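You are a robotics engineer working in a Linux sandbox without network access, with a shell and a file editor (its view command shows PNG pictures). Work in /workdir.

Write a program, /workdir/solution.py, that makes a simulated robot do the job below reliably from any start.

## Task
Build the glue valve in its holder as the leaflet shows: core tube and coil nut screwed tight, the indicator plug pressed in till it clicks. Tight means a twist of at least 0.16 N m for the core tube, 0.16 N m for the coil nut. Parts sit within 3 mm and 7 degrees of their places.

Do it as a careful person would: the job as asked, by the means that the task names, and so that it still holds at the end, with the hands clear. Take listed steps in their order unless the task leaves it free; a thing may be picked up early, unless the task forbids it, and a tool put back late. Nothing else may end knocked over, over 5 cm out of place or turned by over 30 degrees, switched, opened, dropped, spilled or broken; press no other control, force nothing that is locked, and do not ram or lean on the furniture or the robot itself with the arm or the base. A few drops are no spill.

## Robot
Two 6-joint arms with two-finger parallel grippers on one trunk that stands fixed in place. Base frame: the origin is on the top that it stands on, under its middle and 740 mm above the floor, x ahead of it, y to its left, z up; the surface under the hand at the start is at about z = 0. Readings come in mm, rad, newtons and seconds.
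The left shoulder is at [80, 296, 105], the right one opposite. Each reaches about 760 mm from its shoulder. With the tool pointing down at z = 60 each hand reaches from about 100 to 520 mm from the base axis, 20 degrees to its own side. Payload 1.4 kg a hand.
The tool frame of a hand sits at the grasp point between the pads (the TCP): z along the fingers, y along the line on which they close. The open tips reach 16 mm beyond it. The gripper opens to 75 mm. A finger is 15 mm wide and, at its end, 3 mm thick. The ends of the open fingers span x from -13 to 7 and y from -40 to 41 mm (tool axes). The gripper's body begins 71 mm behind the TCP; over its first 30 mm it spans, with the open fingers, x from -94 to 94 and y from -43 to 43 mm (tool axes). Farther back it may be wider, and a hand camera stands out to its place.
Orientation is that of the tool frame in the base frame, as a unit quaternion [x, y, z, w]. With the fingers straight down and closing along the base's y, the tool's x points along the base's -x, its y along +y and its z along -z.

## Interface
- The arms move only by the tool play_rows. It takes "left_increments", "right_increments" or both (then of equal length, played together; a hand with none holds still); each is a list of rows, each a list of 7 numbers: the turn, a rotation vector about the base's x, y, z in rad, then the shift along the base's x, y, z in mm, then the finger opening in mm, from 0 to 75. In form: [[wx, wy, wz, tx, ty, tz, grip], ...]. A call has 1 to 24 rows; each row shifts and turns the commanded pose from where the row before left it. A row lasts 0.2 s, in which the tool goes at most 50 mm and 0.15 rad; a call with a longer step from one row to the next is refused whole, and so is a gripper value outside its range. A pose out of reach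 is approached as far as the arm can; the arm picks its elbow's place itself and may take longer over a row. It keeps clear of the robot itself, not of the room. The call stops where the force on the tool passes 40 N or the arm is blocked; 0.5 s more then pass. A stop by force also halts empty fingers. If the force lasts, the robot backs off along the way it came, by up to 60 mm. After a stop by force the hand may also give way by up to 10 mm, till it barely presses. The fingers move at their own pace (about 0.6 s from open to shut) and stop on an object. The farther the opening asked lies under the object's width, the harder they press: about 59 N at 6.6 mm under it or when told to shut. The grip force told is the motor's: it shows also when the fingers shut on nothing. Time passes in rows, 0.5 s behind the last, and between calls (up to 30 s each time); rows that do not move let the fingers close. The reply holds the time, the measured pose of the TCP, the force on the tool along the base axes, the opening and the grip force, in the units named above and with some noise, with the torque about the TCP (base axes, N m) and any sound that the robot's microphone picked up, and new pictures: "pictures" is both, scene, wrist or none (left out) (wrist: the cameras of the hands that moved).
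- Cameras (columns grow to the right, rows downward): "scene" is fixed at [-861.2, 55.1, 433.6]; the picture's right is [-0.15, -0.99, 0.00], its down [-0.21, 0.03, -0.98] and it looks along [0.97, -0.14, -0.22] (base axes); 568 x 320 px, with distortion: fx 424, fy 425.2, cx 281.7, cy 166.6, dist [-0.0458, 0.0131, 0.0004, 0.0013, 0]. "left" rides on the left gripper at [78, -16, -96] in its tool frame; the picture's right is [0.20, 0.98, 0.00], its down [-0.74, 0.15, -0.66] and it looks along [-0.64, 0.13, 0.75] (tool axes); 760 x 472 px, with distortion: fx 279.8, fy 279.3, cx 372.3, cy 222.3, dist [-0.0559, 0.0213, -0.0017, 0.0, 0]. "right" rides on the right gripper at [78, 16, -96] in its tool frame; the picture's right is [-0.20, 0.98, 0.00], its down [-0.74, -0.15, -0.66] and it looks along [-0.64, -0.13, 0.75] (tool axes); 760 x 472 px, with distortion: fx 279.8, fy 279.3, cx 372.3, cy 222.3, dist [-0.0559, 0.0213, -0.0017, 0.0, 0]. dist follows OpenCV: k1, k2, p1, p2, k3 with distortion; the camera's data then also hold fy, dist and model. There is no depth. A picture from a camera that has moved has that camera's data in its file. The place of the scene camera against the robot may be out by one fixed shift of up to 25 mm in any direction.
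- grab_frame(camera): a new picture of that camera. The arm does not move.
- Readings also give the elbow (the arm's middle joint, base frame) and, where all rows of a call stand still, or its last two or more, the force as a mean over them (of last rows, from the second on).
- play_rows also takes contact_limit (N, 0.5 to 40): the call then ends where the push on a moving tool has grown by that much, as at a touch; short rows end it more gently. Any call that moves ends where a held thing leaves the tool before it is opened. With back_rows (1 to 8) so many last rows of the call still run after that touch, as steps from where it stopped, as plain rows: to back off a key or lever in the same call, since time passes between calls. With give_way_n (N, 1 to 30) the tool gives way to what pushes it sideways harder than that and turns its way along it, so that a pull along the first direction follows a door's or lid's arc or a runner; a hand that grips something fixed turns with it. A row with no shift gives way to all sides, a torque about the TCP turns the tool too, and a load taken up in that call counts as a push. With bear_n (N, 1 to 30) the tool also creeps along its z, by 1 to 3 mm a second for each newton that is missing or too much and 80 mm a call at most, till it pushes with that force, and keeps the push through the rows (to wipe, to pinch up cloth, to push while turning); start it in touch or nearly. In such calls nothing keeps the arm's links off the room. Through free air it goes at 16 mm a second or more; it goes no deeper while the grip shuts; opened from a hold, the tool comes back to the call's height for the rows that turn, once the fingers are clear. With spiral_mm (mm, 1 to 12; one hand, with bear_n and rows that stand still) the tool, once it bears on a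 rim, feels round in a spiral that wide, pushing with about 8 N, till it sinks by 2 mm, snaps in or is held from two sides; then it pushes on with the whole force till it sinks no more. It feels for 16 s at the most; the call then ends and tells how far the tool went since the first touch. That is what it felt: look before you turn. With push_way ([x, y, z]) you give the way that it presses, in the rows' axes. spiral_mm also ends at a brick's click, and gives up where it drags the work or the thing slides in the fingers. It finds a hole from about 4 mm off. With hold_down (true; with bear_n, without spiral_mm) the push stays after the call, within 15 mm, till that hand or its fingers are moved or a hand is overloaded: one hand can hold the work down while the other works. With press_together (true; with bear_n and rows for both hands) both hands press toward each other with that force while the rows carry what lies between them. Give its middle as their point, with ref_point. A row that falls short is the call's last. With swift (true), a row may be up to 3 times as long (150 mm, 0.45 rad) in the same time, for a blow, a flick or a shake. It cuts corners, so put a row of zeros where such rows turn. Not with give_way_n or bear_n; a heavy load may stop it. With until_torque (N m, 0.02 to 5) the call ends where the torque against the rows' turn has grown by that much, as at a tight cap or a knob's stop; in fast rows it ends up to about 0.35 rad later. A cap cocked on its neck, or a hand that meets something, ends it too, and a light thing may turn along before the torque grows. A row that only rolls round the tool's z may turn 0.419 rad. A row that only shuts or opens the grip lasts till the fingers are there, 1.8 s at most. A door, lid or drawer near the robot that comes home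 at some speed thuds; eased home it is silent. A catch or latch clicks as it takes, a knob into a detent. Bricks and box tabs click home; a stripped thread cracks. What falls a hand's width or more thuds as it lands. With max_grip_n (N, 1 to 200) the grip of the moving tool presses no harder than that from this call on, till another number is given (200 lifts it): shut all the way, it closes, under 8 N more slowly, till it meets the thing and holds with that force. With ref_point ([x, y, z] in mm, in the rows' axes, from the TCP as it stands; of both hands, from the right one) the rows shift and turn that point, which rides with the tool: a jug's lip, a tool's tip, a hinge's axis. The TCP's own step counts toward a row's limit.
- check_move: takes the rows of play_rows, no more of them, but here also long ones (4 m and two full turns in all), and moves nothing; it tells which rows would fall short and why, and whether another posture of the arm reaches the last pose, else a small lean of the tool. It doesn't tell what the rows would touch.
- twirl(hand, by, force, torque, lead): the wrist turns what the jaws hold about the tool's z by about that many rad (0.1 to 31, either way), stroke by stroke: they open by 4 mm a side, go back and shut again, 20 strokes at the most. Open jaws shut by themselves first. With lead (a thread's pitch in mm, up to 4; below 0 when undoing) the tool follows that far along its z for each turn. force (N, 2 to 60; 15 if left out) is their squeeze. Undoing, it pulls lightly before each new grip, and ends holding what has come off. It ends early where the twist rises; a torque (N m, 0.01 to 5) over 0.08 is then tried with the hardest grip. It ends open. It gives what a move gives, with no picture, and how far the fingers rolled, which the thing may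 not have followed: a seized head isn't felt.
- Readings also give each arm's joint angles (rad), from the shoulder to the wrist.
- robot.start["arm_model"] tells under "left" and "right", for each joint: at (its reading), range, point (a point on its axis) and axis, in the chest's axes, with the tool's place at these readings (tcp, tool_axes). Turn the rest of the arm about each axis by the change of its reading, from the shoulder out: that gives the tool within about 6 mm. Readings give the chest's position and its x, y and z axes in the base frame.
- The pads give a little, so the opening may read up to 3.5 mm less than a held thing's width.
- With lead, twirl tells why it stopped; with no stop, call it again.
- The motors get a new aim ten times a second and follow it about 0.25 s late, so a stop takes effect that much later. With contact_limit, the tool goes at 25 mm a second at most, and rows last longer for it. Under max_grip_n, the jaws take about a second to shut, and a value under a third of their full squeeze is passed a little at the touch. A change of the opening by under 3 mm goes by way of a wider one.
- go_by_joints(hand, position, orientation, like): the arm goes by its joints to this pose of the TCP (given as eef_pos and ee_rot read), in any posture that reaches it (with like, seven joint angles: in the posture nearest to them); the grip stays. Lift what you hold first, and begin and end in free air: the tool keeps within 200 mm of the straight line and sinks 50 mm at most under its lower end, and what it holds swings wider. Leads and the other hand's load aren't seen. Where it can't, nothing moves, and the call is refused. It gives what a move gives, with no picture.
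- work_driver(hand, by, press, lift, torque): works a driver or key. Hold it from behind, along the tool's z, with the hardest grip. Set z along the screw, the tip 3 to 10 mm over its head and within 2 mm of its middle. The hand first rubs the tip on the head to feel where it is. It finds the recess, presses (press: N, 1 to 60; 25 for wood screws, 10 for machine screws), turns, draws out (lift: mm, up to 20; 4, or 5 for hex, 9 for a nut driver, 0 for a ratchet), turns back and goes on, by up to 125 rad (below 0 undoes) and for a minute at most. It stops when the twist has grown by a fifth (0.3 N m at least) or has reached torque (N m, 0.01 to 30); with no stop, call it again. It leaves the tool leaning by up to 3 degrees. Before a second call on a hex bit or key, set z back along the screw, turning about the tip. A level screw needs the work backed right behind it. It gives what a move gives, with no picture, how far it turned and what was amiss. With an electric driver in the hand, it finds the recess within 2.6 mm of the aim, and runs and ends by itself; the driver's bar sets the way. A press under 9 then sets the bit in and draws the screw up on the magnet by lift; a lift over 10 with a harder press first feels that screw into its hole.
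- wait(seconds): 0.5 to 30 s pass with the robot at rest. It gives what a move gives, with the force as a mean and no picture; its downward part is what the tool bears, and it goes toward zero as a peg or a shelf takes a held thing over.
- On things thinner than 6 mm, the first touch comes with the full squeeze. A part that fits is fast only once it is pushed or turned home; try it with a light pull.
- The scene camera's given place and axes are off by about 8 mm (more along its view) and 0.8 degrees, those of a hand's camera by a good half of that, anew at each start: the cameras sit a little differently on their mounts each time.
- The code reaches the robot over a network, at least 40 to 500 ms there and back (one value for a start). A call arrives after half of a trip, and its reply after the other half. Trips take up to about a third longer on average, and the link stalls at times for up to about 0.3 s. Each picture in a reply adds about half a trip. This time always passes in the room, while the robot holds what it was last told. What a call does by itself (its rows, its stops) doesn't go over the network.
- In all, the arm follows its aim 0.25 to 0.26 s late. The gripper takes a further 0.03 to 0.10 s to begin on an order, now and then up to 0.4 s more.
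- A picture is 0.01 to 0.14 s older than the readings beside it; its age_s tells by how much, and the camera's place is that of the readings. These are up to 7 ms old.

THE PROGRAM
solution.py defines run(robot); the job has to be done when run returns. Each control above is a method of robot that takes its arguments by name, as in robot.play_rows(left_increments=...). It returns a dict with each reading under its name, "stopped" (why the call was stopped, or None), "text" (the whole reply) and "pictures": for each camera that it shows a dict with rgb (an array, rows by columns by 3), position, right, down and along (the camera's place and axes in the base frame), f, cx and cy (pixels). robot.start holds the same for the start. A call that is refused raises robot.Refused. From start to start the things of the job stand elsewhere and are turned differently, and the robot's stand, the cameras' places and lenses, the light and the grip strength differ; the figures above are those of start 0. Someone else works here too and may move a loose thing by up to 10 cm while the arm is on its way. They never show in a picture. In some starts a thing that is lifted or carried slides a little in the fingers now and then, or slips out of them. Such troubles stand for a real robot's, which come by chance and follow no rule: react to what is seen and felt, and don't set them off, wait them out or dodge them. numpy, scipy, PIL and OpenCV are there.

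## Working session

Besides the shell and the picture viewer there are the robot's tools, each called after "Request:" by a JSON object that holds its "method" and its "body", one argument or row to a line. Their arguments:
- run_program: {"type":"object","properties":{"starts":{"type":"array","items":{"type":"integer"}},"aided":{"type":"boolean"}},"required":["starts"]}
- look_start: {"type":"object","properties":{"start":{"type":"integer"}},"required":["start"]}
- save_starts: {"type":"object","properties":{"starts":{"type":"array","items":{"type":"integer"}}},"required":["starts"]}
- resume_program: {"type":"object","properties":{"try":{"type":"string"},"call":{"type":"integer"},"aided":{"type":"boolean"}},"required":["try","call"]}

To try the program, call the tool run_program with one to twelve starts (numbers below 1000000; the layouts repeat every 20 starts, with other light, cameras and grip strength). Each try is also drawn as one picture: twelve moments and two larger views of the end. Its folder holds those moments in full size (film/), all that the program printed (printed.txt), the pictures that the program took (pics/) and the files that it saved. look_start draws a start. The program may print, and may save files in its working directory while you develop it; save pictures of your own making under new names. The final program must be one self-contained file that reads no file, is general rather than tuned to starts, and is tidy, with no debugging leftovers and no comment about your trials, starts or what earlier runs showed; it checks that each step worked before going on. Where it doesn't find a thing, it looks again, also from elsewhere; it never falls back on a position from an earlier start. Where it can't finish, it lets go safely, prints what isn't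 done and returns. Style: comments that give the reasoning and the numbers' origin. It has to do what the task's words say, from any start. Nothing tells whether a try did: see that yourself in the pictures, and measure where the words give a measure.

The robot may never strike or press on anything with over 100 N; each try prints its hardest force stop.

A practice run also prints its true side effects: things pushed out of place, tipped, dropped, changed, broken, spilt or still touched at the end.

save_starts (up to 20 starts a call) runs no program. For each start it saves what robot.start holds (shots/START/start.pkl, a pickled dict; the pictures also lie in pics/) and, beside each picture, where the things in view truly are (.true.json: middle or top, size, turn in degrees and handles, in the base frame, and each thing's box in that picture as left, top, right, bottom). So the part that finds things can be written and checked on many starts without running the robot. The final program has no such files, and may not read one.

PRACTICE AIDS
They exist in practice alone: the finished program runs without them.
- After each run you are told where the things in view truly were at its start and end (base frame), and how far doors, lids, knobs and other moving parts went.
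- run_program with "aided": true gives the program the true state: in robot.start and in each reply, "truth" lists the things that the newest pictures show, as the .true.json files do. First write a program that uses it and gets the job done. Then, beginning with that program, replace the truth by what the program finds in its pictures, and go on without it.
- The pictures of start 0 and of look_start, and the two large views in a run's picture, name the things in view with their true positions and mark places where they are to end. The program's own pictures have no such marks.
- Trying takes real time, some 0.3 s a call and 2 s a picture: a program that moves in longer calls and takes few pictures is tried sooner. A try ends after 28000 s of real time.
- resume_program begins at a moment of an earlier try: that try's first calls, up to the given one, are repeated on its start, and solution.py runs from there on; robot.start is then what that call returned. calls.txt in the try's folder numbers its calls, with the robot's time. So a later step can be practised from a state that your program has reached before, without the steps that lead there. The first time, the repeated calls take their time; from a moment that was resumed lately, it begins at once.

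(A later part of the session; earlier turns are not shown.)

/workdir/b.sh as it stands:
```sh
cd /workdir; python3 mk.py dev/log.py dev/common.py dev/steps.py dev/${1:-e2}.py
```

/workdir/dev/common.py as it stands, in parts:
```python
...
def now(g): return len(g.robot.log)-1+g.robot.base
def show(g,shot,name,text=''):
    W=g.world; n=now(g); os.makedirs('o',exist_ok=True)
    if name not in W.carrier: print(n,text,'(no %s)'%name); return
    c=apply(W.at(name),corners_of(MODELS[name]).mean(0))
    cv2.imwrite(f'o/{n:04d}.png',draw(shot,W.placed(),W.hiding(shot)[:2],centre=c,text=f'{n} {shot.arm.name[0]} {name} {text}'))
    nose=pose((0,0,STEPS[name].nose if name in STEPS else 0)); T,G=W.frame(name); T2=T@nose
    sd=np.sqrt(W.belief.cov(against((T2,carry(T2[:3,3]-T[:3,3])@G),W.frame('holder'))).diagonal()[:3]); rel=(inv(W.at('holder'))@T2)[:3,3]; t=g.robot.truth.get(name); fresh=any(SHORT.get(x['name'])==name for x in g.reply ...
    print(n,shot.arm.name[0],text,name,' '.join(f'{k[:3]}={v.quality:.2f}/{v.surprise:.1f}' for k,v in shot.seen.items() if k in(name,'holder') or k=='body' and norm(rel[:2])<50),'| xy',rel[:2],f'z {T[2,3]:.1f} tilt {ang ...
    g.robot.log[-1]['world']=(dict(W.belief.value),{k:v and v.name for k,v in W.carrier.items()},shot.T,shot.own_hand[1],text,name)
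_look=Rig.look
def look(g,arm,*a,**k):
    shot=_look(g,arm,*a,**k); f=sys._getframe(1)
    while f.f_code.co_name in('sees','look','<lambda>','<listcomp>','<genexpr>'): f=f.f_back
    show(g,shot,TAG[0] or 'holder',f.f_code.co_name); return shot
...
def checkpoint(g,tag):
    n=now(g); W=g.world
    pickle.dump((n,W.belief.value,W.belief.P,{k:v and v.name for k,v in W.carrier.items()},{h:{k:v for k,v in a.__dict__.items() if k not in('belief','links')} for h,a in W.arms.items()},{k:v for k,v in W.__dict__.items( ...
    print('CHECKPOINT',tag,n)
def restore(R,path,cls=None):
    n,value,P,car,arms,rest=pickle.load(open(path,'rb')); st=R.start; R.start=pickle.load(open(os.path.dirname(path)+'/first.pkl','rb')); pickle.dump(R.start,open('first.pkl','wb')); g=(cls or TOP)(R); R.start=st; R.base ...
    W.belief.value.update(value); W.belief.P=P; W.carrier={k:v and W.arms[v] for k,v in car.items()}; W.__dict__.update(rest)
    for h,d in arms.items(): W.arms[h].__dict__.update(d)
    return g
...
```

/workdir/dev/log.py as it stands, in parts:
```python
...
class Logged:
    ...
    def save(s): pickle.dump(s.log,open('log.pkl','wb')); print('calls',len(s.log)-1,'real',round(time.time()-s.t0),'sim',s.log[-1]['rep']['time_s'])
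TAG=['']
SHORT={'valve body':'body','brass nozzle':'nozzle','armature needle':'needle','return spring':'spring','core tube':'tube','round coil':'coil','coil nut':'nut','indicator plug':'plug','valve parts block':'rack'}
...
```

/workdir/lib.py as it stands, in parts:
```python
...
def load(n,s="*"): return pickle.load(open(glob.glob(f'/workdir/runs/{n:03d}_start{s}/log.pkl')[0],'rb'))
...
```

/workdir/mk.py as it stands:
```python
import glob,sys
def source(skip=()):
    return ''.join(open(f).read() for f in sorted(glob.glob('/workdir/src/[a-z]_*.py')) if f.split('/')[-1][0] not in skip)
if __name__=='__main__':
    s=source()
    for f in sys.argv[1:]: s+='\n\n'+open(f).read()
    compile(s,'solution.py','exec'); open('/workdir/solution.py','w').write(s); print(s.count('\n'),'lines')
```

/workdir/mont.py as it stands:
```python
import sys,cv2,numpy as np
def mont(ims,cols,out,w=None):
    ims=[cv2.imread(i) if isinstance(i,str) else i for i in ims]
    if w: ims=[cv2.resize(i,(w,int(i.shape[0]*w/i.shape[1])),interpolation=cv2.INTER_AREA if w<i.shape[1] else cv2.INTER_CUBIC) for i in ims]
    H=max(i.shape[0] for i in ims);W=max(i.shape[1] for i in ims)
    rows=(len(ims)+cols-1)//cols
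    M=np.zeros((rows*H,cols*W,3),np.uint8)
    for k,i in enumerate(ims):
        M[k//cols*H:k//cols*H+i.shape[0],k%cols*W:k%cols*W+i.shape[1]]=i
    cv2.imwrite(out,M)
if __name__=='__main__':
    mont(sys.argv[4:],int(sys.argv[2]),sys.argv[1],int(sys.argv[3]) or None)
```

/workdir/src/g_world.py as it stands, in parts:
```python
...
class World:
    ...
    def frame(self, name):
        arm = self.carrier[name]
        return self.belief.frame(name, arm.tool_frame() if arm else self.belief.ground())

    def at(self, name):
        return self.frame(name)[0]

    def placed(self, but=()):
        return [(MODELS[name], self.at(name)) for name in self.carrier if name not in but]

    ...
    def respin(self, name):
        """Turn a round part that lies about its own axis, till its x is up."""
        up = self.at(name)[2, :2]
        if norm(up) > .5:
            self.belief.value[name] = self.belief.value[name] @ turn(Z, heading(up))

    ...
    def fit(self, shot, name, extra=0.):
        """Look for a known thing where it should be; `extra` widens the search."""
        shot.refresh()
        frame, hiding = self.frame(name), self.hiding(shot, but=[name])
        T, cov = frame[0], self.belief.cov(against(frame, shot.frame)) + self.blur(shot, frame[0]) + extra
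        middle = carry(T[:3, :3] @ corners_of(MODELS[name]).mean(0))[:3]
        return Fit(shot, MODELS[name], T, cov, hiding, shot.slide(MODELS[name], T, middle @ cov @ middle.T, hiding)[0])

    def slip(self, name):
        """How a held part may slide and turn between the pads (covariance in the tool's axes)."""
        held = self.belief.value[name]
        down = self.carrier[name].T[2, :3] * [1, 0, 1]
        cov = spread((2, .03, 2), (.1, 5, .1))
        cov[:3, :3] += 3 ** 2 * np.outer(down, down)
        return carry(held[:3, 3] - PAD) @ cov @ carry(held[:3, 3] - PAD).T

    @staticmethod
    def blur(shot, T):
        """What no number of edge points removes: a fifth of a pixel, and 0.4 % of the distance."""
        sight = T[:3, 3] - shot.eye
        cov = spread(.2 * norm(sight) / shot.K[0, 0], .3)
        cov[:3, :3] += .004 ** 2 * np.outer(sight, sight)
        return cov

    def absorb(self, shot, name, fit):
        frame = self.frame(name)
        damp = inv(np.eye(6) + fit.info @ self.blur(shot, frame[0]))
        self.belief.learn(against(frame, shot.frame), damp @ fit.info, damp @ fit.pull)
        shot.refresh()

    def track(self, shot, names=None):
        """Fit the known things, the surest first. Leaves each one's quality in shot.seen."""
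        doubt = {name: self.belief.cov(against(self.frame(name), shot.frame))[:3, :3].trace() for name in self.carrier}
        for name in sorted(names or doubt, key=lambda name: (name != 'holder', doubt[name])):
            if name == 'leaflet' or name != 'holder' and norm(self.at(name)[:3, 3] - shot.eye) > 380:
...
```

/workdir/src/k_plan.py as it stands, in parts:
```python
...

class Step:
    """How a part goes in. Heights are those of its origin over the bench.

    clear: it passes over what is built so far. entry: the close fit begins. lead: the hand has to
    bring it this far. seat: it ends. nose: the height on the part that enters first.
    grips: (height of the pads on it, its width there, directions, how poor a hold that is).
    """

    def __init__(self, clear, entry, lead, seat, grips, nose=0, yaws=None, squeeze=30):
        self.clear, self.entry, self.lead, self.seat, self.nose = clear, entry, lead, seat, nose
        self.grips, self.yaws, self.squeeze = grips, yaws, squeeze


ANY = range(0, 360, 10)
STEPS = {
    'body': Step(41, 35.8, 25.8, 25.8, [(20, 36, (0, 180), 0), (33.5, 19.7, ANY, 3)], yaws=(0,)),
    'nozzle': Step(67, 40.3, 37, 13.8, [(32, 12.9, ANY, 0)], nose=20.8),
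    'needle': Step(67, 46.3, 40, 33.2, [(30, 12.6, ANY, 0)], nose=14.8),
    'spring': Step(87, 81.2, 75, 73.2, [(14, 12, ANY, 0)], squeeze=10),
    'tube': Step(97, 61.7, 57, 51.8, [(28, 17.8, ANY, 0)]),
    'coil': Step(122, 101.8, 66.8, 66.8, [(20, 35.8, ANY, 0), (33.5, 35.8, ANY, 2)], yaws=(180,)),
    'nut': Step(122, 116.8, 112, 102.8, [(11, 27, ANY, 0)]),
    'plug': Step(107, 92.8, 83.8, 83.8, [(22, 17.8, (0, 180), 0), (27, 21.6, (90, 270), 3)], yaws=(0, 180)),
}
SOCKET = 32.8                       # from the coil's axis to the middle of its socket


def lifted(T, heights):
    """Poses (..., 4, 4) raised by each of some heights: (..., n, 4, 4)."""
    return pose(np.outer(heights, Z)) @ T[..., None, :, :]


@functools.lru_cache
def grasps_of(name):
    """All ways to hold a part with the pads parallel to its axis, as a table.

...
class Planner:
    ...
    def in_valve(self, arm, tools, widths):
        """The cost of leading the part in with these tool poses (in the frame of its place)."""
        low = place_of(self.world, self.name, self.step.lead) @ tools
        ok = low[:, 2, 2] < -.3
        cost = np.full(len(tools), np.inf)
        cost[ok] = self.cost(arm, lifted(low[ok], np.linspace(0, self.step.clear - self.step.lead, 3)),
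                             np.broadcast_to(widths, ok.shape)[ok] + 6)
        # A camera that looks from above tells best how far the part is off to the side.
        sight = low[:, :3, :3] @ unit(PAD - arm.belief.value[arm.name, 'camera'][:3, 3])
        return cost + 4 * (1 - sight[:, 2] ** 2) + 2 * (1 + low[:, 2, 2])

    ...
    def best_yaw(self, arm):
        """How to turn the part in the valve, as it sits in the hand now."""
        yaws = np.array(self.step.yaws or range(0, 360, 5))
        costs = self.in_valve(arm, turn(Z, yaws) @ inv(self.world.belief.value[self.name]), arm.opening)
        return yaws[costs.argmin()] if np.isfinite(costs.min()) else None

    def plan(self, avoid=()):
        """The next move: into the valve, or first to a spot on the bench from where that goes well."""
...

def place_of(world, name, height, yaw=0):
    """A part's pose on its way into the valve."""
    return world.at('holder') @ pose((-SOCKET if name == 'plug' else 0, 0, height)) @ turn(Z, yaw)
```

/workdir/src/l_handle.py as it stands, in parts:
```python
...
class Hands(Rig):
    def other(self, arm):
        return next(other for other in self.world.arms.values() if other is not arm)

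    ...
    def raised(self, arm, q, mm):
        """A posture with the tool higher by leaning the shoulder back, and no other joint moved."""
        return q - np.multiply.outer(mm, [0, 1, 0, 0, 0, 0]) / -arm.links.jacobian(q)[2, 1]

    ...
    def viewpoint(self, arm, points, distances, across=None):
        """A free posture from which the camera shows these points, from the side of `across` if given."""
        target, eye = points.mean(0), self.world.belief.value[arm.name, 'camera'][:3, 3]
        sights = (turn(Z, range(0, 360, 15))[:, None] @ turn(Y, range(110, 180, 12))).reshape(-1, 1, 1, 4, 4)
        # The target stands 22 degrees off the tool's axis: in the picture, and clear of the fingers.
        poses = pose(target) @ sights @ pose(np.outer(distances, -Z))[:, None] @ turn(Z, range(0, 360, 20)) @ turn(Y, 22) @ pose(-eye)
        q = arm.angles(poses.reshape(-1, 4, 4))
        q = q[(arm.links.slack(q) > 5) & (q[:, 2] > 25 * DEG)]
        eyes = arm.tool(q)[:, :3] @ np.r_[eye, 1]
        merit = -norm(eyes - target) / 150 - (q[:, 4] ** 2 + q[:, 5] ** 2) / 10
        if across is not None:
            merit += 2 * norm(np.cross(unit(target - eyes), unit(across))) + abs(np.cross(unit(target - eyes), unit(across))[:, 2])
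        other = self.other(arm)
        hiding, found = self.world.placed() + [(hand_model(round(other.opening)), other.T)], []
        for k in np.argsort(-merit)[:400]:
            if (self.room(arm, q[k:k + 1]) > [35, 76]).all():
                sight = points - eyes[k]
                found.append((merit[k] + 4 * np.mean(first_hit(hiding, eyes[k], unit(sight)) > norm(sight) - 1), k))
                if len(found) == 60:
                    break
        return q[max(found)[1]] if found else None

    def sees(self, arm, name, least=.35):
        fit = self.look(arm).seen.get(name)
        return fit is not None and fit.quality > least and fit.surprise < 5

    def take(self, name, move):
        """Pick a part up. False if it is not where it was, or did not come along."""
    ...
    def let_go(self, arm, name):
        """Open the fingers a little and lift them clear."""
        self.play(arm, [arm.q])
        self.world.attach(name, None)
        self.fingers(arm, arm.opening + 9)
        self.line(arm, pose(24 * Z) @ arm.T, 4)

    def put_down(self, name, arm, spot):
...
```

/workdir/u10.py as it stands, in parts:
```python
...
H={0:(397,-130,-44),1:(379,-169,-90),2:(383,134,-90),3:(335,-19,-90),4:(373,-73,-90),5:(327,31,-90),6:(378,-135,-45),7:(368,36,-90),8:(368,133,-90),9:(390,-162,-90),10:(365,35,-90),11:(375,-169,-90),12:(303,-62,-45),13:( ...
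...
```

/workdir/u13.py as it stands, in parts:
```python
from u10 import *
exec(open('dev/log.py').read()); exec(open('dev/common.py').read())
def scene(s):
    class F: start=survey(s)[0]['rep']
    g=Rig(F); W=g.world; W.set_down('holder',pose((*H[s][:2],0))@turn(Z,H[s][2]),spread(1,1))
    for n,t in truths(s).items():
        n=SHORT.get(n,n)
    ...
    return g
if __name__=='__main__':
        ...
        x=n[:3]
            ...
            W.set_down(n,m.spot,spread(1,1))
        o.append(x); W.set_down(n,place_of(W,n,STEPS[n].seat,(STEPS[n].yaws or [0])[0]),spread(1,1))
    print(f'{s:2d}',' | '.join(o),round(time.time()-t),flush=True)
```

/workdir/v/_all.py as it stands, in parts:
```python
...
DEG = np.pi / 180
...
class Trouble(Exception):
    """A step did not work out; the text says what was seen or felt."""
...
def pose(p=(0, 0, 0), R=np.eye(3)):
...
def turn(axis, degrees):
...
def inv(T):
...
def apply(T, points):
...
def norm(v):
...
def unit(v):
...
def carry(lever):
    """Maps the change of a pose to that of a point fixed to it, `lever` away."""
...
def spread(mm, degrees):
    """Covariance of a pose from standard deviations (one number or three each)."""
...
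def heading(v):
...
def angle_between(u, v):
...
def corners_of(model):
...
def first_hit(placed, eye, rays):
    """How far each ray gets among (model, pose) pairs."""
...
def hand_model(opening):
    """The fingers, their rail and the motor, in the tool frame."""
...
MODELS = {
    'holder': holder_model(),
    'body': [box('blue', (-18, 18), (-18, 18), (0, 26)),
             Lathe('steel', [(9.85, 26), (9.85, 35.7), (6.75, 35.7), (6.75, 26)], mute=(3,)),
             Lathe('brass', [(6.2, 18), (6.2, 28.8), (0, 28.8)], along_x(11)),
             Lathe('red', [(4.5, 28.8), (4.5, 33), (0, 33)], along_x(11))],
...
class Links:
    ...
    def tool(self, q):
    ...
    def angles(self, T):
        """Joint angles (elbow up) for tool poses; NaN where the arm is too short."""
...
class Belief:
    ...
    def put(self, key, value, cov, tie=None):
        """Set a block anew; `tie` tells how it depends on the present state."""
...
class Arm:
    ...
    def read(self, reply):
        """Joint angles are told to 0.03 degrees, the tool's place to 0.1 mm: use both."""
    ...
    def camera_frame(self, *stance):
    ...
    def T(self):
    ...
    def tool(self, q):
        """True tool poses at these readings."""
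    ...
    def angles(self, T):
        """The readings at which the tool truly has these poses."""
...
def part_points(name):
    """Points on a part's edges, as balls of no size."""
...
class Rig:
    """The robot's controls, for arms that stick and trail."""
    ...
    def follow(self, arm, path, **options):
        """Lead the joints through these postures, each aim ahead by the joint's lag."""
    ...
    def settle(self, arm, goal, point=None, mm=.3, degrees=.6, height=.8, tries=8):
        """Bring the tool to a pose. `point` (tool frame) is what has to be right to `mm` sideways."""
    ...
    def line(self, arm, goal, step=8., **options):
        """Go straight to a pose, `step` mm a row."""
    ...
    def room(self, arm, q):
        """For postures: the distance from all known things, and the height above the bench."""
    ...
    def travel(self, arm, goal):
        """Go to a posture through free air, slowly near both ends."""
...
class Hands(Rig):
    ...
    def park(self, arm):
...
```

View /workdir/v/a.png

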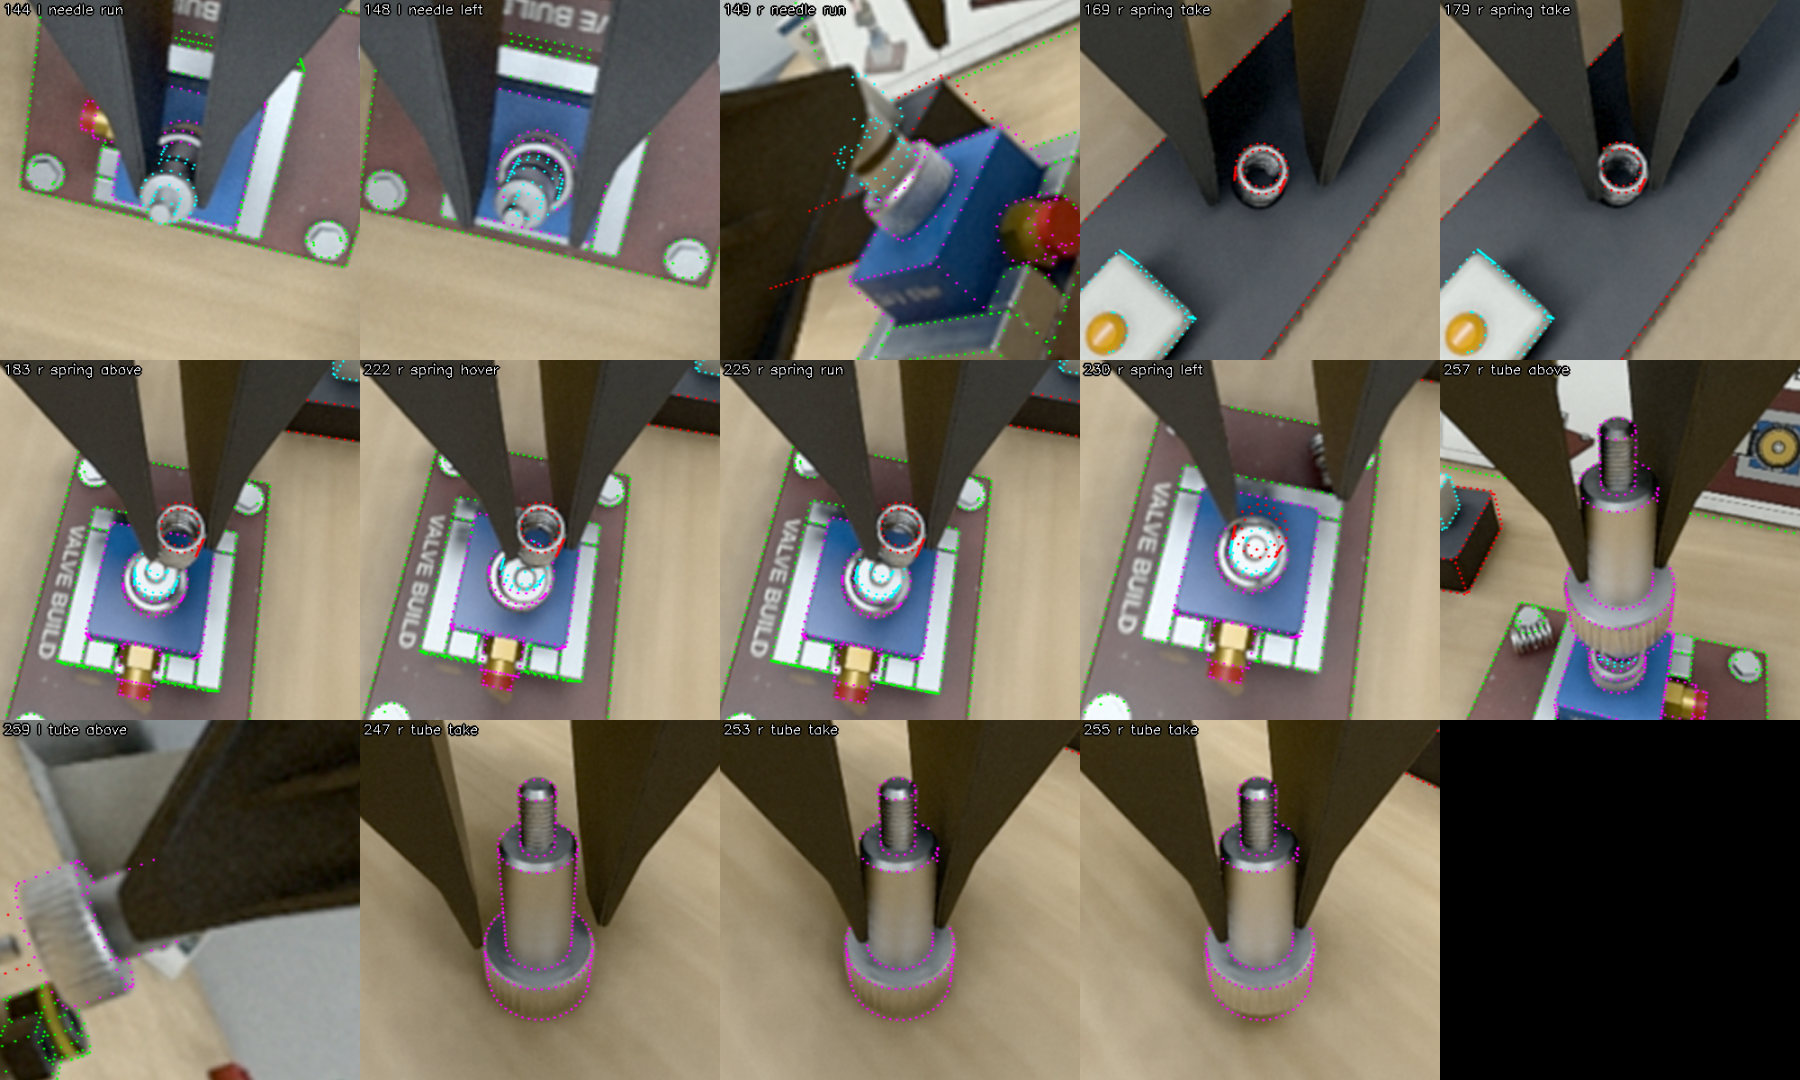

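```bash
cd /workdir; python3 - <<'E'
from lib import *
ims=[]
for f in glob.glob('runs/00[2-7]_start1/pics/*_[lr]*.json'):
    p=json.load(open(f)); p=p.get('camera',p) if isinstance(p.get('camera'),dict) else p
    if 'position' not in p: continue
    v=np.array([590,-111,133])-p['position']; c=unit(v)@p['along']
    if c>.85: ims.append((norm(v),c,f[:-4]+'png'))
ims.sort(); print([(round(x[0]),round(x[1],2),x[2]) for x in ims[:8]])
mont([cv2.rotate(cv2.imread(x[2]),cv2.ROTATE_180) for x in ims[:2]],2,'v/b.png',950)
E
```

```text
[(155, np.float64(0.91), 'runs/003_start1/pics/008_right.png'), (156, np.float64(0.97), 'runs/003_start1/pics/006_right.png'), (201, np.float64(0.92), 'runs/003_start1/pics/013_right.png'), (202, np.float64(0.86), 'runs/003_start1/pics/014_right.png'), (240, np.float64(0.89), 'runs/003_start1/pics/022_right.png'), (247, np.float64(0.89), 'runs/003_start1/pics/021_right.png'), (250, np.float64(0.86), 'runs/005_start1/pics/068_right.png'), (264, np.float64(0.95), 'runs/005_start1/pics/069_right.png')]
```

View /workdir/v/b.png

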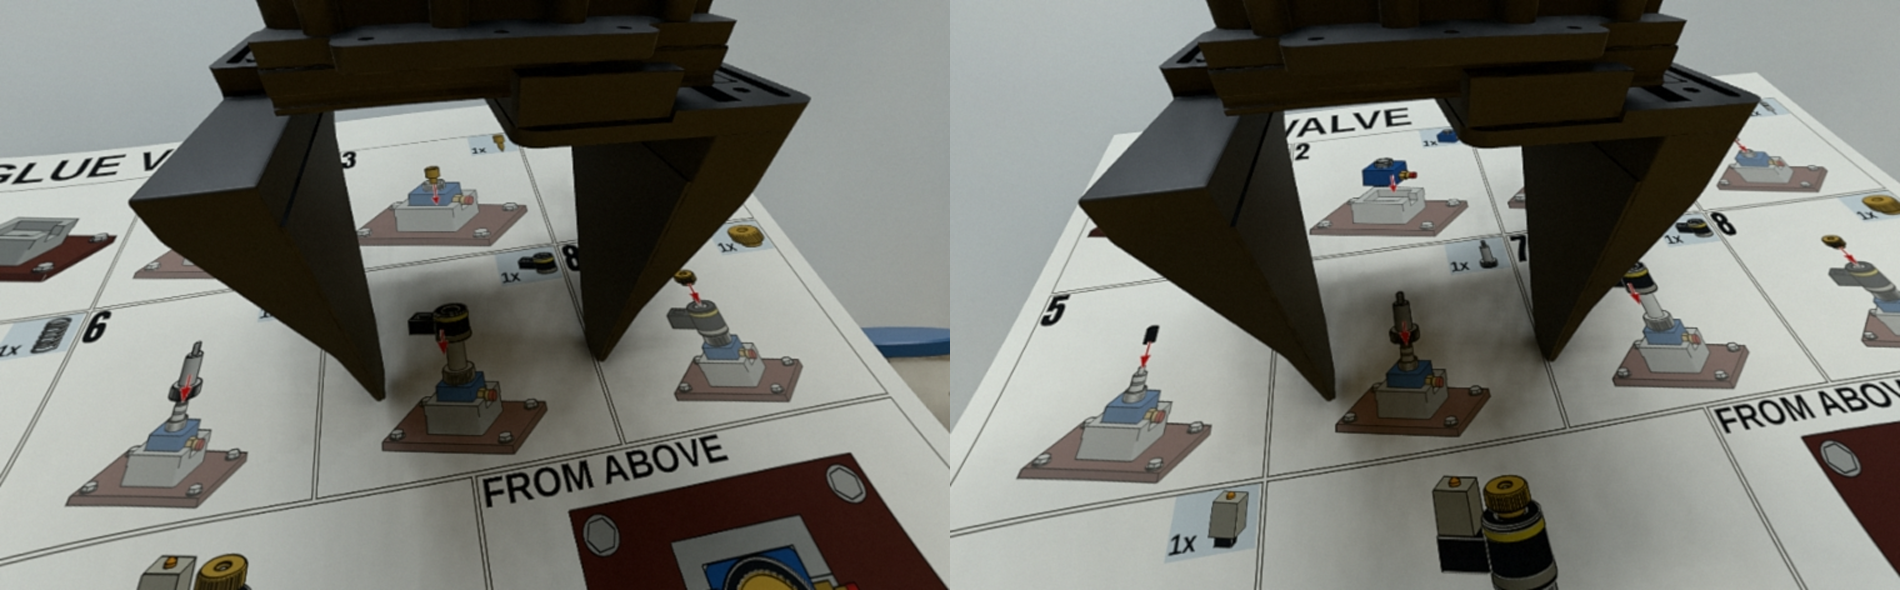

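```bash
cd /workdir; python3 - <<'E'
from lib import *
a=cv2.rotate(cv2.imread('runs/003_start1/pics/006_right.png'),cv2.ROTATE_180); b=cv2.rotate(cv2.imread('runs/003_start1/pics/008_right.png'),cv2.ROTATE_180)
z=lambda im,x,y,r:(255*(cv2.resize(im[y-r:y+r,x-r:x+r],(600,600),interpolation=cv2.INTER_CUBIC)/255.)**.6).astype(np.uint8)
mont([z(a,145,320,65),z(b,135,330,70),z(b,360,295,65)],3,'v/b.png')
E
```

```text
(no output)
```

View /workdir/v/b.png

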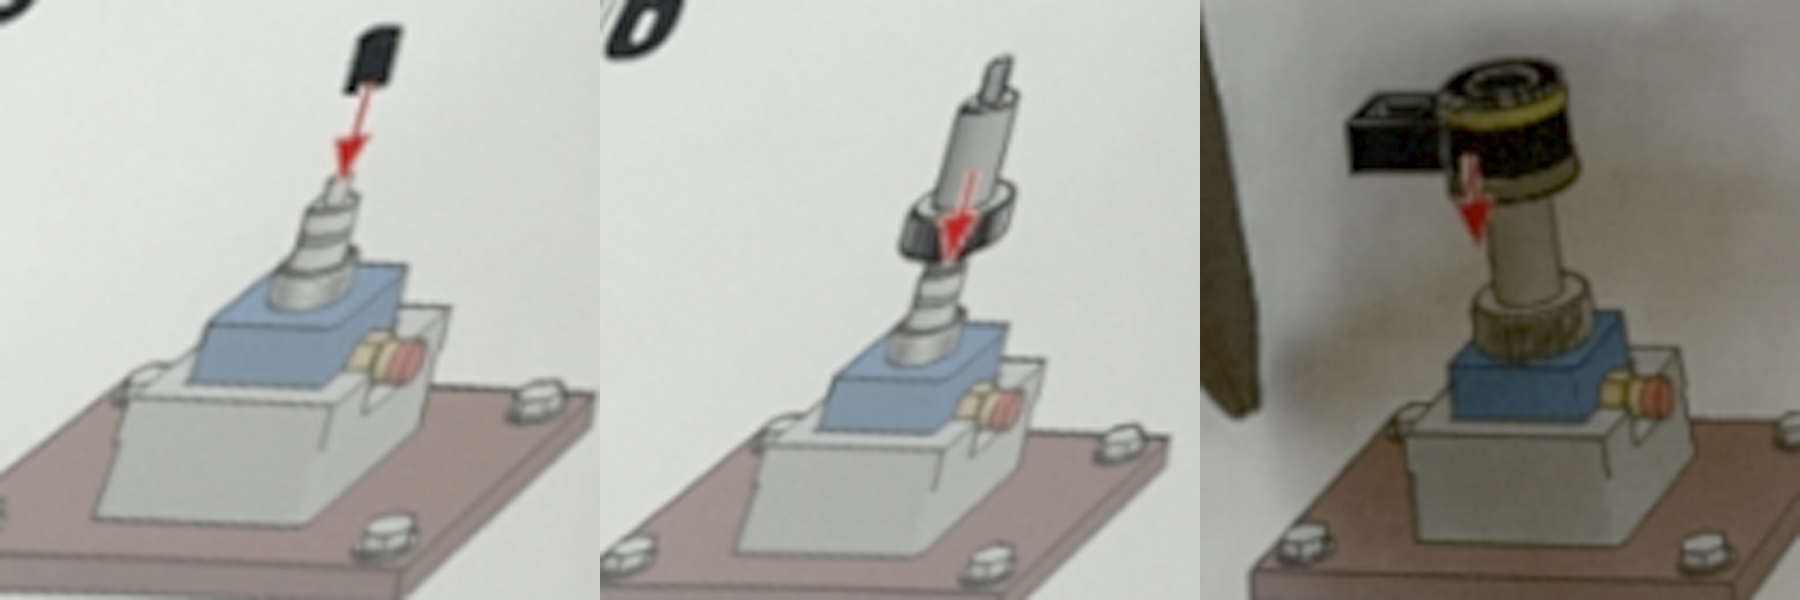

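```bash
cd /workdir
python3 - <<'E'
s=open('/workdir/src/k_plan.py').read()
a=s.index("class Step:"); b=s.index("def lifted(")
s=s[:a]+'''class Step:
    """How a part goes in: its nose (a height on it) enters at the mouth (a point) of its mate.

    Depths count down from there. clear: it passes over what is built so far. lead: the hand has
    to bring it this far. seat: it ends. grips: (height of the pads on it, its width there,
    directions, how poor a hold that is). yaws: its allowed turns against the mate, if it is not round.
    """

    def __init__(self, mate, mouth, nose, clear, lead, seat, grips, yaws=None, squeeze=30):
        self.mate, self.mouth, self.nose, self.clear, self.lead, self.seat = mate, mouth, nose, clear, lead, seat
        self.grips, self.yaws, self.squeeze = grips, yaws, squeeze


ANY = range(0, 360, 10)
STEPS = {
    'body': Step('holder', (0, 0, 35.8), 0, -7, 10, 10, [(20, 36, (0, 180), 0), (33.5, 19.7, ANY, 3)], yaws=(0,)),
    'nozzle': Step('body', (0, 0, 35.3), 20.8, -28, 3.5, 26.5, [(32, 12.9, ANY, 0)]),
    'needle': Step('body', (0, 0, 35.3), 14.8, -22, 6, 8.5, [(30, 12.6, ANY, 0)]),
    'spring': Step('needle', (0, 0, 48), 0, -8, 6, 8, [(14, 12, ANY, 0)], squeeze=15),
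    'tube': Step('body', (0, 0, 35.7), 0, -42, 5, 9.7, [(28, 17.8, ANY, 0)]),
    'coil': Step('tube', (0, 0, 50), 0, -22, 35, 35, [(20, 35.8, ANY, 0), (33.5, 35.8, ANY, 2)], yaws=(180,)),
    'nut': Step('tube', (0, 0, 64.8), 0, -7, 5, 14, [(11, 27, ANY, 0)]),
    'plug': Step('coil', (32.8, 0, 26), 0, -17, 9, 9, [(22, 17.8, (0, 180), 0), (27, 21.6, (90, 270), 3)], yaws=(0, 180)),
}


def place_of(world, name, depth, yaw=0):
    """A part's pose on its way into the valve."""
    step = STEPS[name]
    mouth = apply(world.at(step.mate), step.mouth)
    facing = heading(world.at('coil' if name == 'plug' else 'holder')[:, 0])
    return pose(mouth - (depth + step.nose) * Z) @ turn(Z, facing + yaw)


'''+s[b:]
s=s[:s.index("\n\ndef place_of(world, name, height")]
s=s.replace("np.linspace(0, self.step.clear - self.step.lead, 3)","np.linspace(0, self.step.lead - self.step.clear, 3)")
open('/workdir/src/k_plan.py','w').write(s)

s=open('/workdir/src/l_handle.py').read()
a=s.index("        hiding, found = "); b=s.index("    def sees(")
s=s[:a]+'''        hiding, found = self.world.placed() + [(hand_model(round(other.opening)), other.T)], []
        order = np.argsort(-merit)
        for some in np.array_split(order, len(order) // 100 + 1) if len(order) else ():
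            for k in some[(self.room(arm, q[some]) > [35, 76]).all(1)][:30]:
                sight = points - eyes[k]
                found.append((merit[k] + 4 * np.mean(first_hit(hiding, eyes[k], unit(sight)) > norm(sight) - 1), k))
            if len(found) > 100:
                break
        return q[max(found)[1]] if found else None

'''+s[b:]
open('/workdir/src/l_handle.py','w').write(s)

s=open('/workdir/src/g_world.py').read()
a=s.index("    @staticmethod\n    def blur"); b=s.index("    def absorb")
s=s[:a]+'''    @staticmethod
    def blur(shot, name, T):
        """What no number of edge points removes: a fifth of a pixel, and 0.2 mm in the model's size."""
        corners = corners_of(MODELS[name])
        lever, size = T[:3, :3] @ corners.mean(0), np.sort(np.ptp(corners, axis=0))[1] / 2
        sight = T[:3, 3] + lever - shot.eye
        cov = spread(.2 * norm(sight) / shot.K[0, 0], .2 + np.degrees(.1 / size))
        cov[:3, :3] += (.2 / size) ** 2 * np.outer(sight, sight)
        return carry(-lever) @ cov @ carry(-lever).T

'''+s[b:]
s=s.replace("self.blur(shot, frame[0])","self.blur(shot, name, frame[0])")
open('/workdir/src/g_world.py','w').write(s)

s=open('/workdir/dev/common.py').read()
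a=s.index("    nose=pose((0,0,STEPS"); b=s.index("    g.robot.log[-1]['world']")
s=s[:a]+'''    T,G=W.frame(name); st=STEPS.get(name); t=g.robot.truth.get(name); fresh=any(SHORT.get(x['name'])==name for x in g.reply.get('truth') or []); rel=''; mate=None
    if st:
        p=apply(T,st.nose*Z); M,GM=W.frame(st.mate); m=apply(M,st.mouth); d=(p-m)@W.at('holder')[:3,:3]
        if norm(d[:2])<40: mate=st.mate; rel=f'xy {d[:2]} depth {-d[2]:.1f} sd {np.sqrt(W.belief.cov((carry(p-T[:3,3])@G-carry(p-M[:3,3])@GM)[:3]).diagonal())}'
    print(n,shot.arm.name[0],text,name,' '.join(f'{k[:3]}={v.quality:.2f}/{v.surprise:.1f}' for k,v in shot.seen.items() if k in(name,'holder',mate)),'|',rel,f'z {T[2,3]:.1f} tilt {angle_between(T[:3,2],Z):.1f}',*(('| true',[int(x) for x in t['centre']],'foot',int(t['foot_top_z'][0]),'tilt',t['tilt'],'yaw',int(t['yaw'])) if fresh else ()))
'''+s[b:]
open('/workdir/dev/common.py','w').write(s)
s=open('/workdir/u13.py').read().replace("STEPS[n].seat,","STEPS[n].seat,")
E
cat > dev/steps.py <<'E'
def fetch(g,name):
    W=g.world; TAG[0]=name
    for k in range(3):
        if not STEPS[name].yaws: W.respin(name)
        m=Planner(W,name).plan(); G=m.grasp.tool; print('plan',name,round(m.cost,1),m.arm.name,'lean',np.copysign(angle_between(G[:3,2],-Z),-G[2,0]).round(),None if m.spot is None else m.spot[:3,3])
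        ok=g.take(name,m); print('   took',ok,'opening',m.arm.opening)
        if not ok: raise Trouble('not taken')
        if m.spot is None: return m.arm
        g.put_down(name,m.arm,m.spot)
def depth(g,name): return place_of(g.world,name,0)[2,3]-g.world.at(name)[2,3]
def above(g,arm,name,watch=True):
    W=g.world; step=STEPS[name]; yaw=Planner(W,name).best_yaw(arm); goal=lambda d:place_of(W,name,d,yaw)@inv(W.belief.value[name])
    g.travel(arm,arm.angles(goal(step.clear-3))); g.look(arm); other=g.other(arm)
    if watch:
        pts=np.vstack([apply(W.at(n),part_points(n)[:,:3]) for n in {name,step.mate}]); pts=pts[norm(pts-apply(W.at(step.mate),step.mouth))<45]
        q=g.viewpoint(other,pts,(170,200,240,290),apply(W.at(name),step.nose*Z)-arm.camera_frame()[0][:3,3]); print('view',q if q is None else q/DEG)
        if q is not None: g.travel(other,q); g.look(other)
    return goal
def hover(g,arm,name,goal,off=(0,0,0),watch=False,at=0):
    W=g.world; step=STEPS[name]; H=lambda:arm.tool(g.raised(arm,arm.angles(pose(off)@goal(at)),3.)); tip=apply(W.belief.value[name],step.nose*Z)
    if depth(g,name)<at-12: g.settle(arm,goal(step.clear),tip,1,1.5,3); g.line(arm,pose(2*Z)@H(),4)
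    for k in range(3):
        n=now(g); ok=g.settle(arm,H(),tip,.35,1,1.2); print('   settle',ok,now(g)-n); g.look(arm)
        if watch: g.look(g.other(arm))
        if g.settle(arm,H(),tip,.5,1.3,1.5,tries=0): break
def enter(g,arm,name,to=9):
    g.follow(arm,g.raised(arm,arm.q,-np.arange(1,to-depth(g,name),1.))); print('   ENTER depth',depth(g,name).round(1),'lag',(arm.aim-arm.q)/DEG,g.reply[arm.name+'_force'])
    return depth(g,name)>2.5
def lower(g,arm,name,goal,d):
    g.line(arm,goal(d),3); g.look(arm); print('   lag',(arm.aim-arm.q)/DEG,g.reply[arm.name+'_force'])
def seated(g,name):
    W=g.world; st=STEPS[name]; yaw=heading(W.at(name)[:,0])-heading(place_of(W,name,0)[:,0]); T=place_of(W,name,st.seat,yaw); M,G=W.frame(st.mate)
    W.belief.put(name,T,spread((.4,.4,1),(2,2,2) if name in('needle','spring') else (.7,.7,3)),carry(T[:3,3]-M[:3,3])@G)
def left(g,arm,name):
    g.let_go(arm,name); seated(g,name); g.look(arm)
def regoal(g,name):
    W=g.world; TAG[0]=name; yaw=heading(W.at(name)[:,0])-heading(place_of(W,name,0)[:,0]); return W.carrier[name],lambda z:place_of(W,name,z,yaw)@inv(W.belief.value[name])
E
cat > dev/e2.py <<'E'
def run(robot):
    R=Logged(robot)
    try:
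        g=restore(R,'/workdir/runs/015_start1/ck_needle.pkl'); W=g.world; name=TAG[0]='needle'; seated(g,name); g.look(W.arms['left']); g.look(W.arms['right'])
        name='spring'; arm=fetch(g,name); goal=above(g,arm,name); hover(g,arm,name,goal,watch=True); checkpoint(g,'hover')
        assert enter(g,arm,name); g.look(arm); g.look(g.other(arm)); left(g,arm,name); g.look(g.other(arm)); checkpoint(g,name)
        name='tube'; arm=fetch(g,name); goal=above(g,arm,name); checkpoint(g,'tubeabove')
    except Exception: traceback.print_exc()
    R.save()
E
./b.sh
```

```text
1449 lines
```

Request:
{"method": "resume_program", "body": {
  "try": "015_start1",
  "call": 149,
  "aided": true
}}

```text
start 1: the program ran to its end; ended at 470 s after 100 calls; force stops 0; side effects: gv tube is still touched; picture: runs/016_start1/film.png
truly, at the start (base frame, mm): valve body middle [300.0, -29.0, 18.0], turned -7.0 degrees; brass nozzle middle [322.0, -193.0, 17.0], turned -150.0 degrees; armature needle middle [388.0, 204.0, 6.0], turned -157.0 degrees; return spring middle [444.0, -7.0, 33.0], turned -88.0 degrees; round coil middle [396.0, -423.0, 18.0], turned -64.0 degrees; core tube middle [267.0, 41.0, 33.0], turned 31.0 degrees; coil nut middle [270.0, -185.0, 8.0], turned -136.0 degrees; indicator plug middle [446.0, -51.0, 39.0], turned -88.0 degrees; leaflet middle [613.0, -111.0, 133.0], turned -93.0 degrees; shim carton middle [680.0, 250.0, 26.0], turned -90.0 degrees; valve parts block middle [443.0, 15.0, 15.0], turned -88.0 degrees
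truly, at the end (base frame, mm): valve body middle [375.0, -177.0, 44.0], turned -90.0 degrees; armature needle middle [375.0, -170.0, 62.0], turned 97.0 degrees; return spring middle [376.0, -171.0, 87.0], turned -103.0 degrees; round coil middle [396.0, -423.0, 18.0], turned -64.0 degrees; core tube middle [376.0, -174.0, 133.0], turned -16.0 degrees; coil nut middle [270.0, -185.0, 8.0], turned -136.0 degrees; indicator plug middle [446.0, -51.0, 39.0], turned -88.0 degrees; valve parts block middle [443.0, 15.0, 15.0], turned -88.0 degrees; leaflet middle [613.0, -111.0, 133.0], turned -93.0 degrees
0.55 0.32 0.5 ] z 88.8 tilt 1.0 | true [378, -171, 98] foot 89 tilt 1 yaw -103
   settle False 8
208 r hover spring hol=0.73/0.9 spr=0.55/0.4 nee=0.61/0.8 | xy [0.26 0.1 ] depth -3.1 sd [0.52 0.27 0.46] z 88.7 tilt 1.1 | true [377, -171, 98] foot 89 tilt 1 yaw -103
209 l hover spring hol=0.62/1.1 nee=0.59/0.4 | xy [0.24 0.14] depth -3.0 sd [0.52 0.29 0.46] z 88.7 tilt 1.1 | true [377, -171, 98] foot 89 tilt 1 yaw -103
   settle False 8
218 r hover spring hol=0.73/1.3 spr=0.56/0.4 nee=0.61/0.7 | xy [-0.39 -0.24] depth -3.4 sd [0.5  0.26 0.44] z 89.0 tilt 1.0 | true [376, -171, 98] foot 89 tilt 1 yaw -103
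219 l hover spring hol=0.65/0.7 nee=0.63/0.5 | xy [-0.32 -0.4 ] depth -3.1 sd [0.51 0.28 0.46] z 88.8 tilt 1.0 | true [376, -171, 98] foot 89 tilt 1 yaw -103
CHECKPOINT hover 219
   ENTER depth 7.3 lag [-0.12  1.07  0.04 -0.03 -0.02  0.01] [-0.2, -0.3, 1.2]
221 r run spring hol=0.70/0.9 spr=0.57/0.3 nee=0.66/0.9 | xy [-0.28 -0.94] depth 7.5 sd [0.45 0.19 0.43] z 78.1 tilt 2.6 | true [376, -171, 87] foot 78 tilt 3 yaw -102
222 l run spring hol=0.63/0.6 nee=0.66/0.3 | xy [-0.37 -0.74] depth 7.6 sd [0.47 0.23 0.45] z 78.0 tilt 2.6 | true [376, -171, 87] foot 78 tilt 3 yaw -102
226 r left spring hol=0.73/0.9 nee=0.56/0.6 spr=0.59/0.9 | xy [-0.19  0.01] depth 7.9 sd [0.37 0.26 0.67] z 77.8 tilt 0.7 | true [376, -171, 87] foot 78 tilt 3 yaw -103
227 l run spring hol=0.65/0.3 nee=0.63/0.2 spr=0.50/0.5 | xy [-0.19  0.01] depth 8.1 sd [0.3  0.25 0.37] z 77.6 tilt 1.1 | true [376, -171, 87] foot 78 tilt 3 yaw -103
CHECKPOINT spring 227
plan tube 3.4 right lean 8.0 None
231 r take tube tub=0.48/1.3 |  z 0.5 tilt 0.4 | true [267, 41, 33] foot 0 tilt 0 yaw 31
234 r take tube tub=0.46/0.9 |  z 0.5 tilt 0.4 | true [267, 41, 33] foot 0 tilt 0 yaw 31
237 r take tube tub=0.43/1.4 |  z 0.5 tilt 0.4 | true [267, 41, 33] foot 0 tilt 0 yaw 31
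242 r take tube tub=0.43/1.3 |  z 0.5 tilt 0.4 | true [268, 40, 33] foot 0 tilt 0 yaw 31
244 r take tube tub=0.36/0.7 |  z 22.9 tilt 1.1 | true [267, 39, 54] foot 22 tilt 1 yaw 31
   took True opening 17.4
246 r above tube hol=0.64/1.8 tub=0.38/0.9 bod=0.58/0.5 | xy [3.87 0.94] depth -39.3 sd [0.42 0.25 0.43] z 100.3 tilt 1.0 | true [377, -174, 133] foot 101 tilt 1 yaw -16
view [-42.98  11.04 117.17  -1.13  33.97  89.43]
249 l above tube hol=0.62/2.7 tub=0.35/0.4 bod=0.58/0.7 | xy [4.35 0.55] depth -38.6 sd [0.37 0.33 0.33] z 99.6 tilt 1.2 | true [376, -174, 133] foot 100 tilt 1 yaw -16
CHECKPOINT tubeabove 249
calls 100 real 155 sim 470.0
```

```bash
cd /workdir; head -c -1900 runs/016_start1/printed.txt
```

```text
150 l run needle hol=0.76/1.0 bod=0.56/0.7 nee=0.46/1.5 | xy [0.34 0.78] depth 8.2 sd [0.31 0.23 0.96] z 37.7 tilt 2.7 | true [375, -171, 62] foot 38 tilt 3 yaw 97
151 r run needle hol=0.56/0.9 bod=0.50/0.8 nee=0.45/0.9 | xy [0.31 0.7 ] depth 8.3 sd [0.26 0.23 0.33] z 37.5 tilt 2.5 | true [375, -171, 62] foot 38 tilt 3 yaw 97
plan spring 6.1 right lean 15.0 None
156 r take spring spr=0.72/0.9 |  z 23.8 tilt 0.0 | true [444, -7, 33] foot 24 tilt 0 yaw -88
159 r take spring spr=0.64/0.9 |  z 23.8 tilt 0.0 | true [444, -7, 33] foot 24 tilt 0 yaw -88
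173 r take spring spr=0.57/0.8 |  z 23.7 tilt 0.1 | true [444, -7, 33] foot 24 tilt 0 yaw -88
183 r take spring spr=0.70/0.6 |  z 23.8 tilt 0.4 | true [444, -6, 33] foot 24 tilt 1 yaw -86
185 r take spring spr=0.49/0.6 |  z 54.8 tilt 0.5 | true [444, -6, 64] foot 55 tilt 0 yaw -86
   took True opening 11.1
187 r above spring hol=0.72/0.9 spr=0.51/0.6 nee=0.50/1.2 | xy [-1.71 -0.44] depth -6.5 sd [0.61 0.38 0.53] z 91.9 tilt 0.7 | true [376, -169, 101] foot 92 tilt 1 yaw -103
view [-29.72  32.46  82.48  30.56  53.22 -22.34]
189 l above spring hol=0.60/3.1 nee=0.57/0.8 | xy [-1.58 -0.48] depth -6.2 sd [0.6  0.39 0.53] z 91.8 tilt 0.7 | true [376, -170, 101] foot 92 tilt 1 yaw -103
   settle False 8
198 r hover spring hol=0.72/1.0 spr=0.53/0.4 nee=0.55/1.0 | xy [-0.08  1.59] depth -3.4 sd [0.54 0.31 0.49] z 89.0 tilt 1.0 | true [378, -171, 98] foot 89 tilt 1 yaw -103
199 l hover spring hol=0.62/0.9 nee=0.64/0.6 | xy [-0.03  1.49] depth -3.2 sd [0.55 0.32 0.5 ] z 88.8 tilt 1.0 | true [378, -171, 98] foot 89 tilt 1 yaw -103
   settle False 8
208 r hover spring hol=0.73/0.9 spr=0.55/0.4 nee=0.61/0.8 | xy [0.26 0.1 ] depth -3.1 sd [0.52 0.27 0.46] z 88.7 tilt 1.1 | true [377, -171, 98] foot 89 tilt 1 yaw -103
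209 l hover spring hol=0.62/1.1 nee=0.59/0.4 | xy [0.24 0.14] depth -3.0 sd [0.52 0.29 0.46] z 88.7 tilt 1.1 | true [377, -171, 98] foot 89 tilt 1 yaw -103
   settle False 8
218 r hover spring hol=0.73/1.3 spr=0.56/0.4 nee=0.61/0.7 | xy [-0.39 -0.24] depth -3.4 sd [0.5  0.26 0.44] z 89.0 tilt 1.0 | true [376, -171, 98] foot 89 tilt 
```

```bash
cd /workdir; cat >> dev/common.py <<'E'
_pulse=Rig.pulse
def pulse(g,arm,wanted):
    q,aim,kick=arm.q.copy(),arm.aim.copy(),arm.kick.copy(); _pulse(g,arm,wanted); g.robot.log[-1]['pulse']=(arm.name,q,aim,kick,wanted,arm.q.copy(),arm.aim.copy())
Rig.pulse=pulse
E
cat > dev/e2.py <<'E'
def state(g,arm,name,text=''):
    W=g.world; T=W.at(name); d=(T[:3,3]-place_of(W,name,0)[:3,3]); h=arm.name
    print(now(g),text,'xy',d[:2],f'depth {-d[2]:.1f} tilt {angle_between(T[:3,2],Z):.1f} yaw {heading(T[:,0]):.0f} roll {arm.q[5]/DEG:.0f} lag',((arm.aim-arm.q)/DEG).round(1),g.reply[h+'_force'],g.reply[h+'_moment'])
def run(robot):
    R=Logged(robot)
    try:
        g=restore(R,'/workdir/runs/016_start1/ck_tubeabove.pkl'); W=g.world; name='tube'; arm,goal=regoal(g,name)
        hover(g,arm,name,goal,at=-24); enter(g,arm,name,-15); state(g,arm,name); g.line(arm,goal(-6),3); state(g,arm,name)
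        hover(g,arm,name,goal); enter(g,arm,name); state(g,arm,name); g.look(arm); g.look(g.other(arm)); enter(g,arm,name,13); state(g,arm,name); g.park(g.other(arm)); checkpoint(g,'tubein')
        yaw=heading(W.at(name)[:,0])-heading(place_of(W,name,0)[:,0])
        for a in range(15,100,15):
            d=depth(g,name); P=[place_of(W,name,d+3,yaw-x)@inv(W.belief.value[name]) for x in (a-10,a-5,a)]
            g.follow(arm,arm.angles(np.array(P))); state(g,arm,name,a)
        g.look(arm); checkpoint(g,'turned')
    except Exception: traceback.print_exc()
    R.save()
E
./b.sh
```

```text
1460 lines
```

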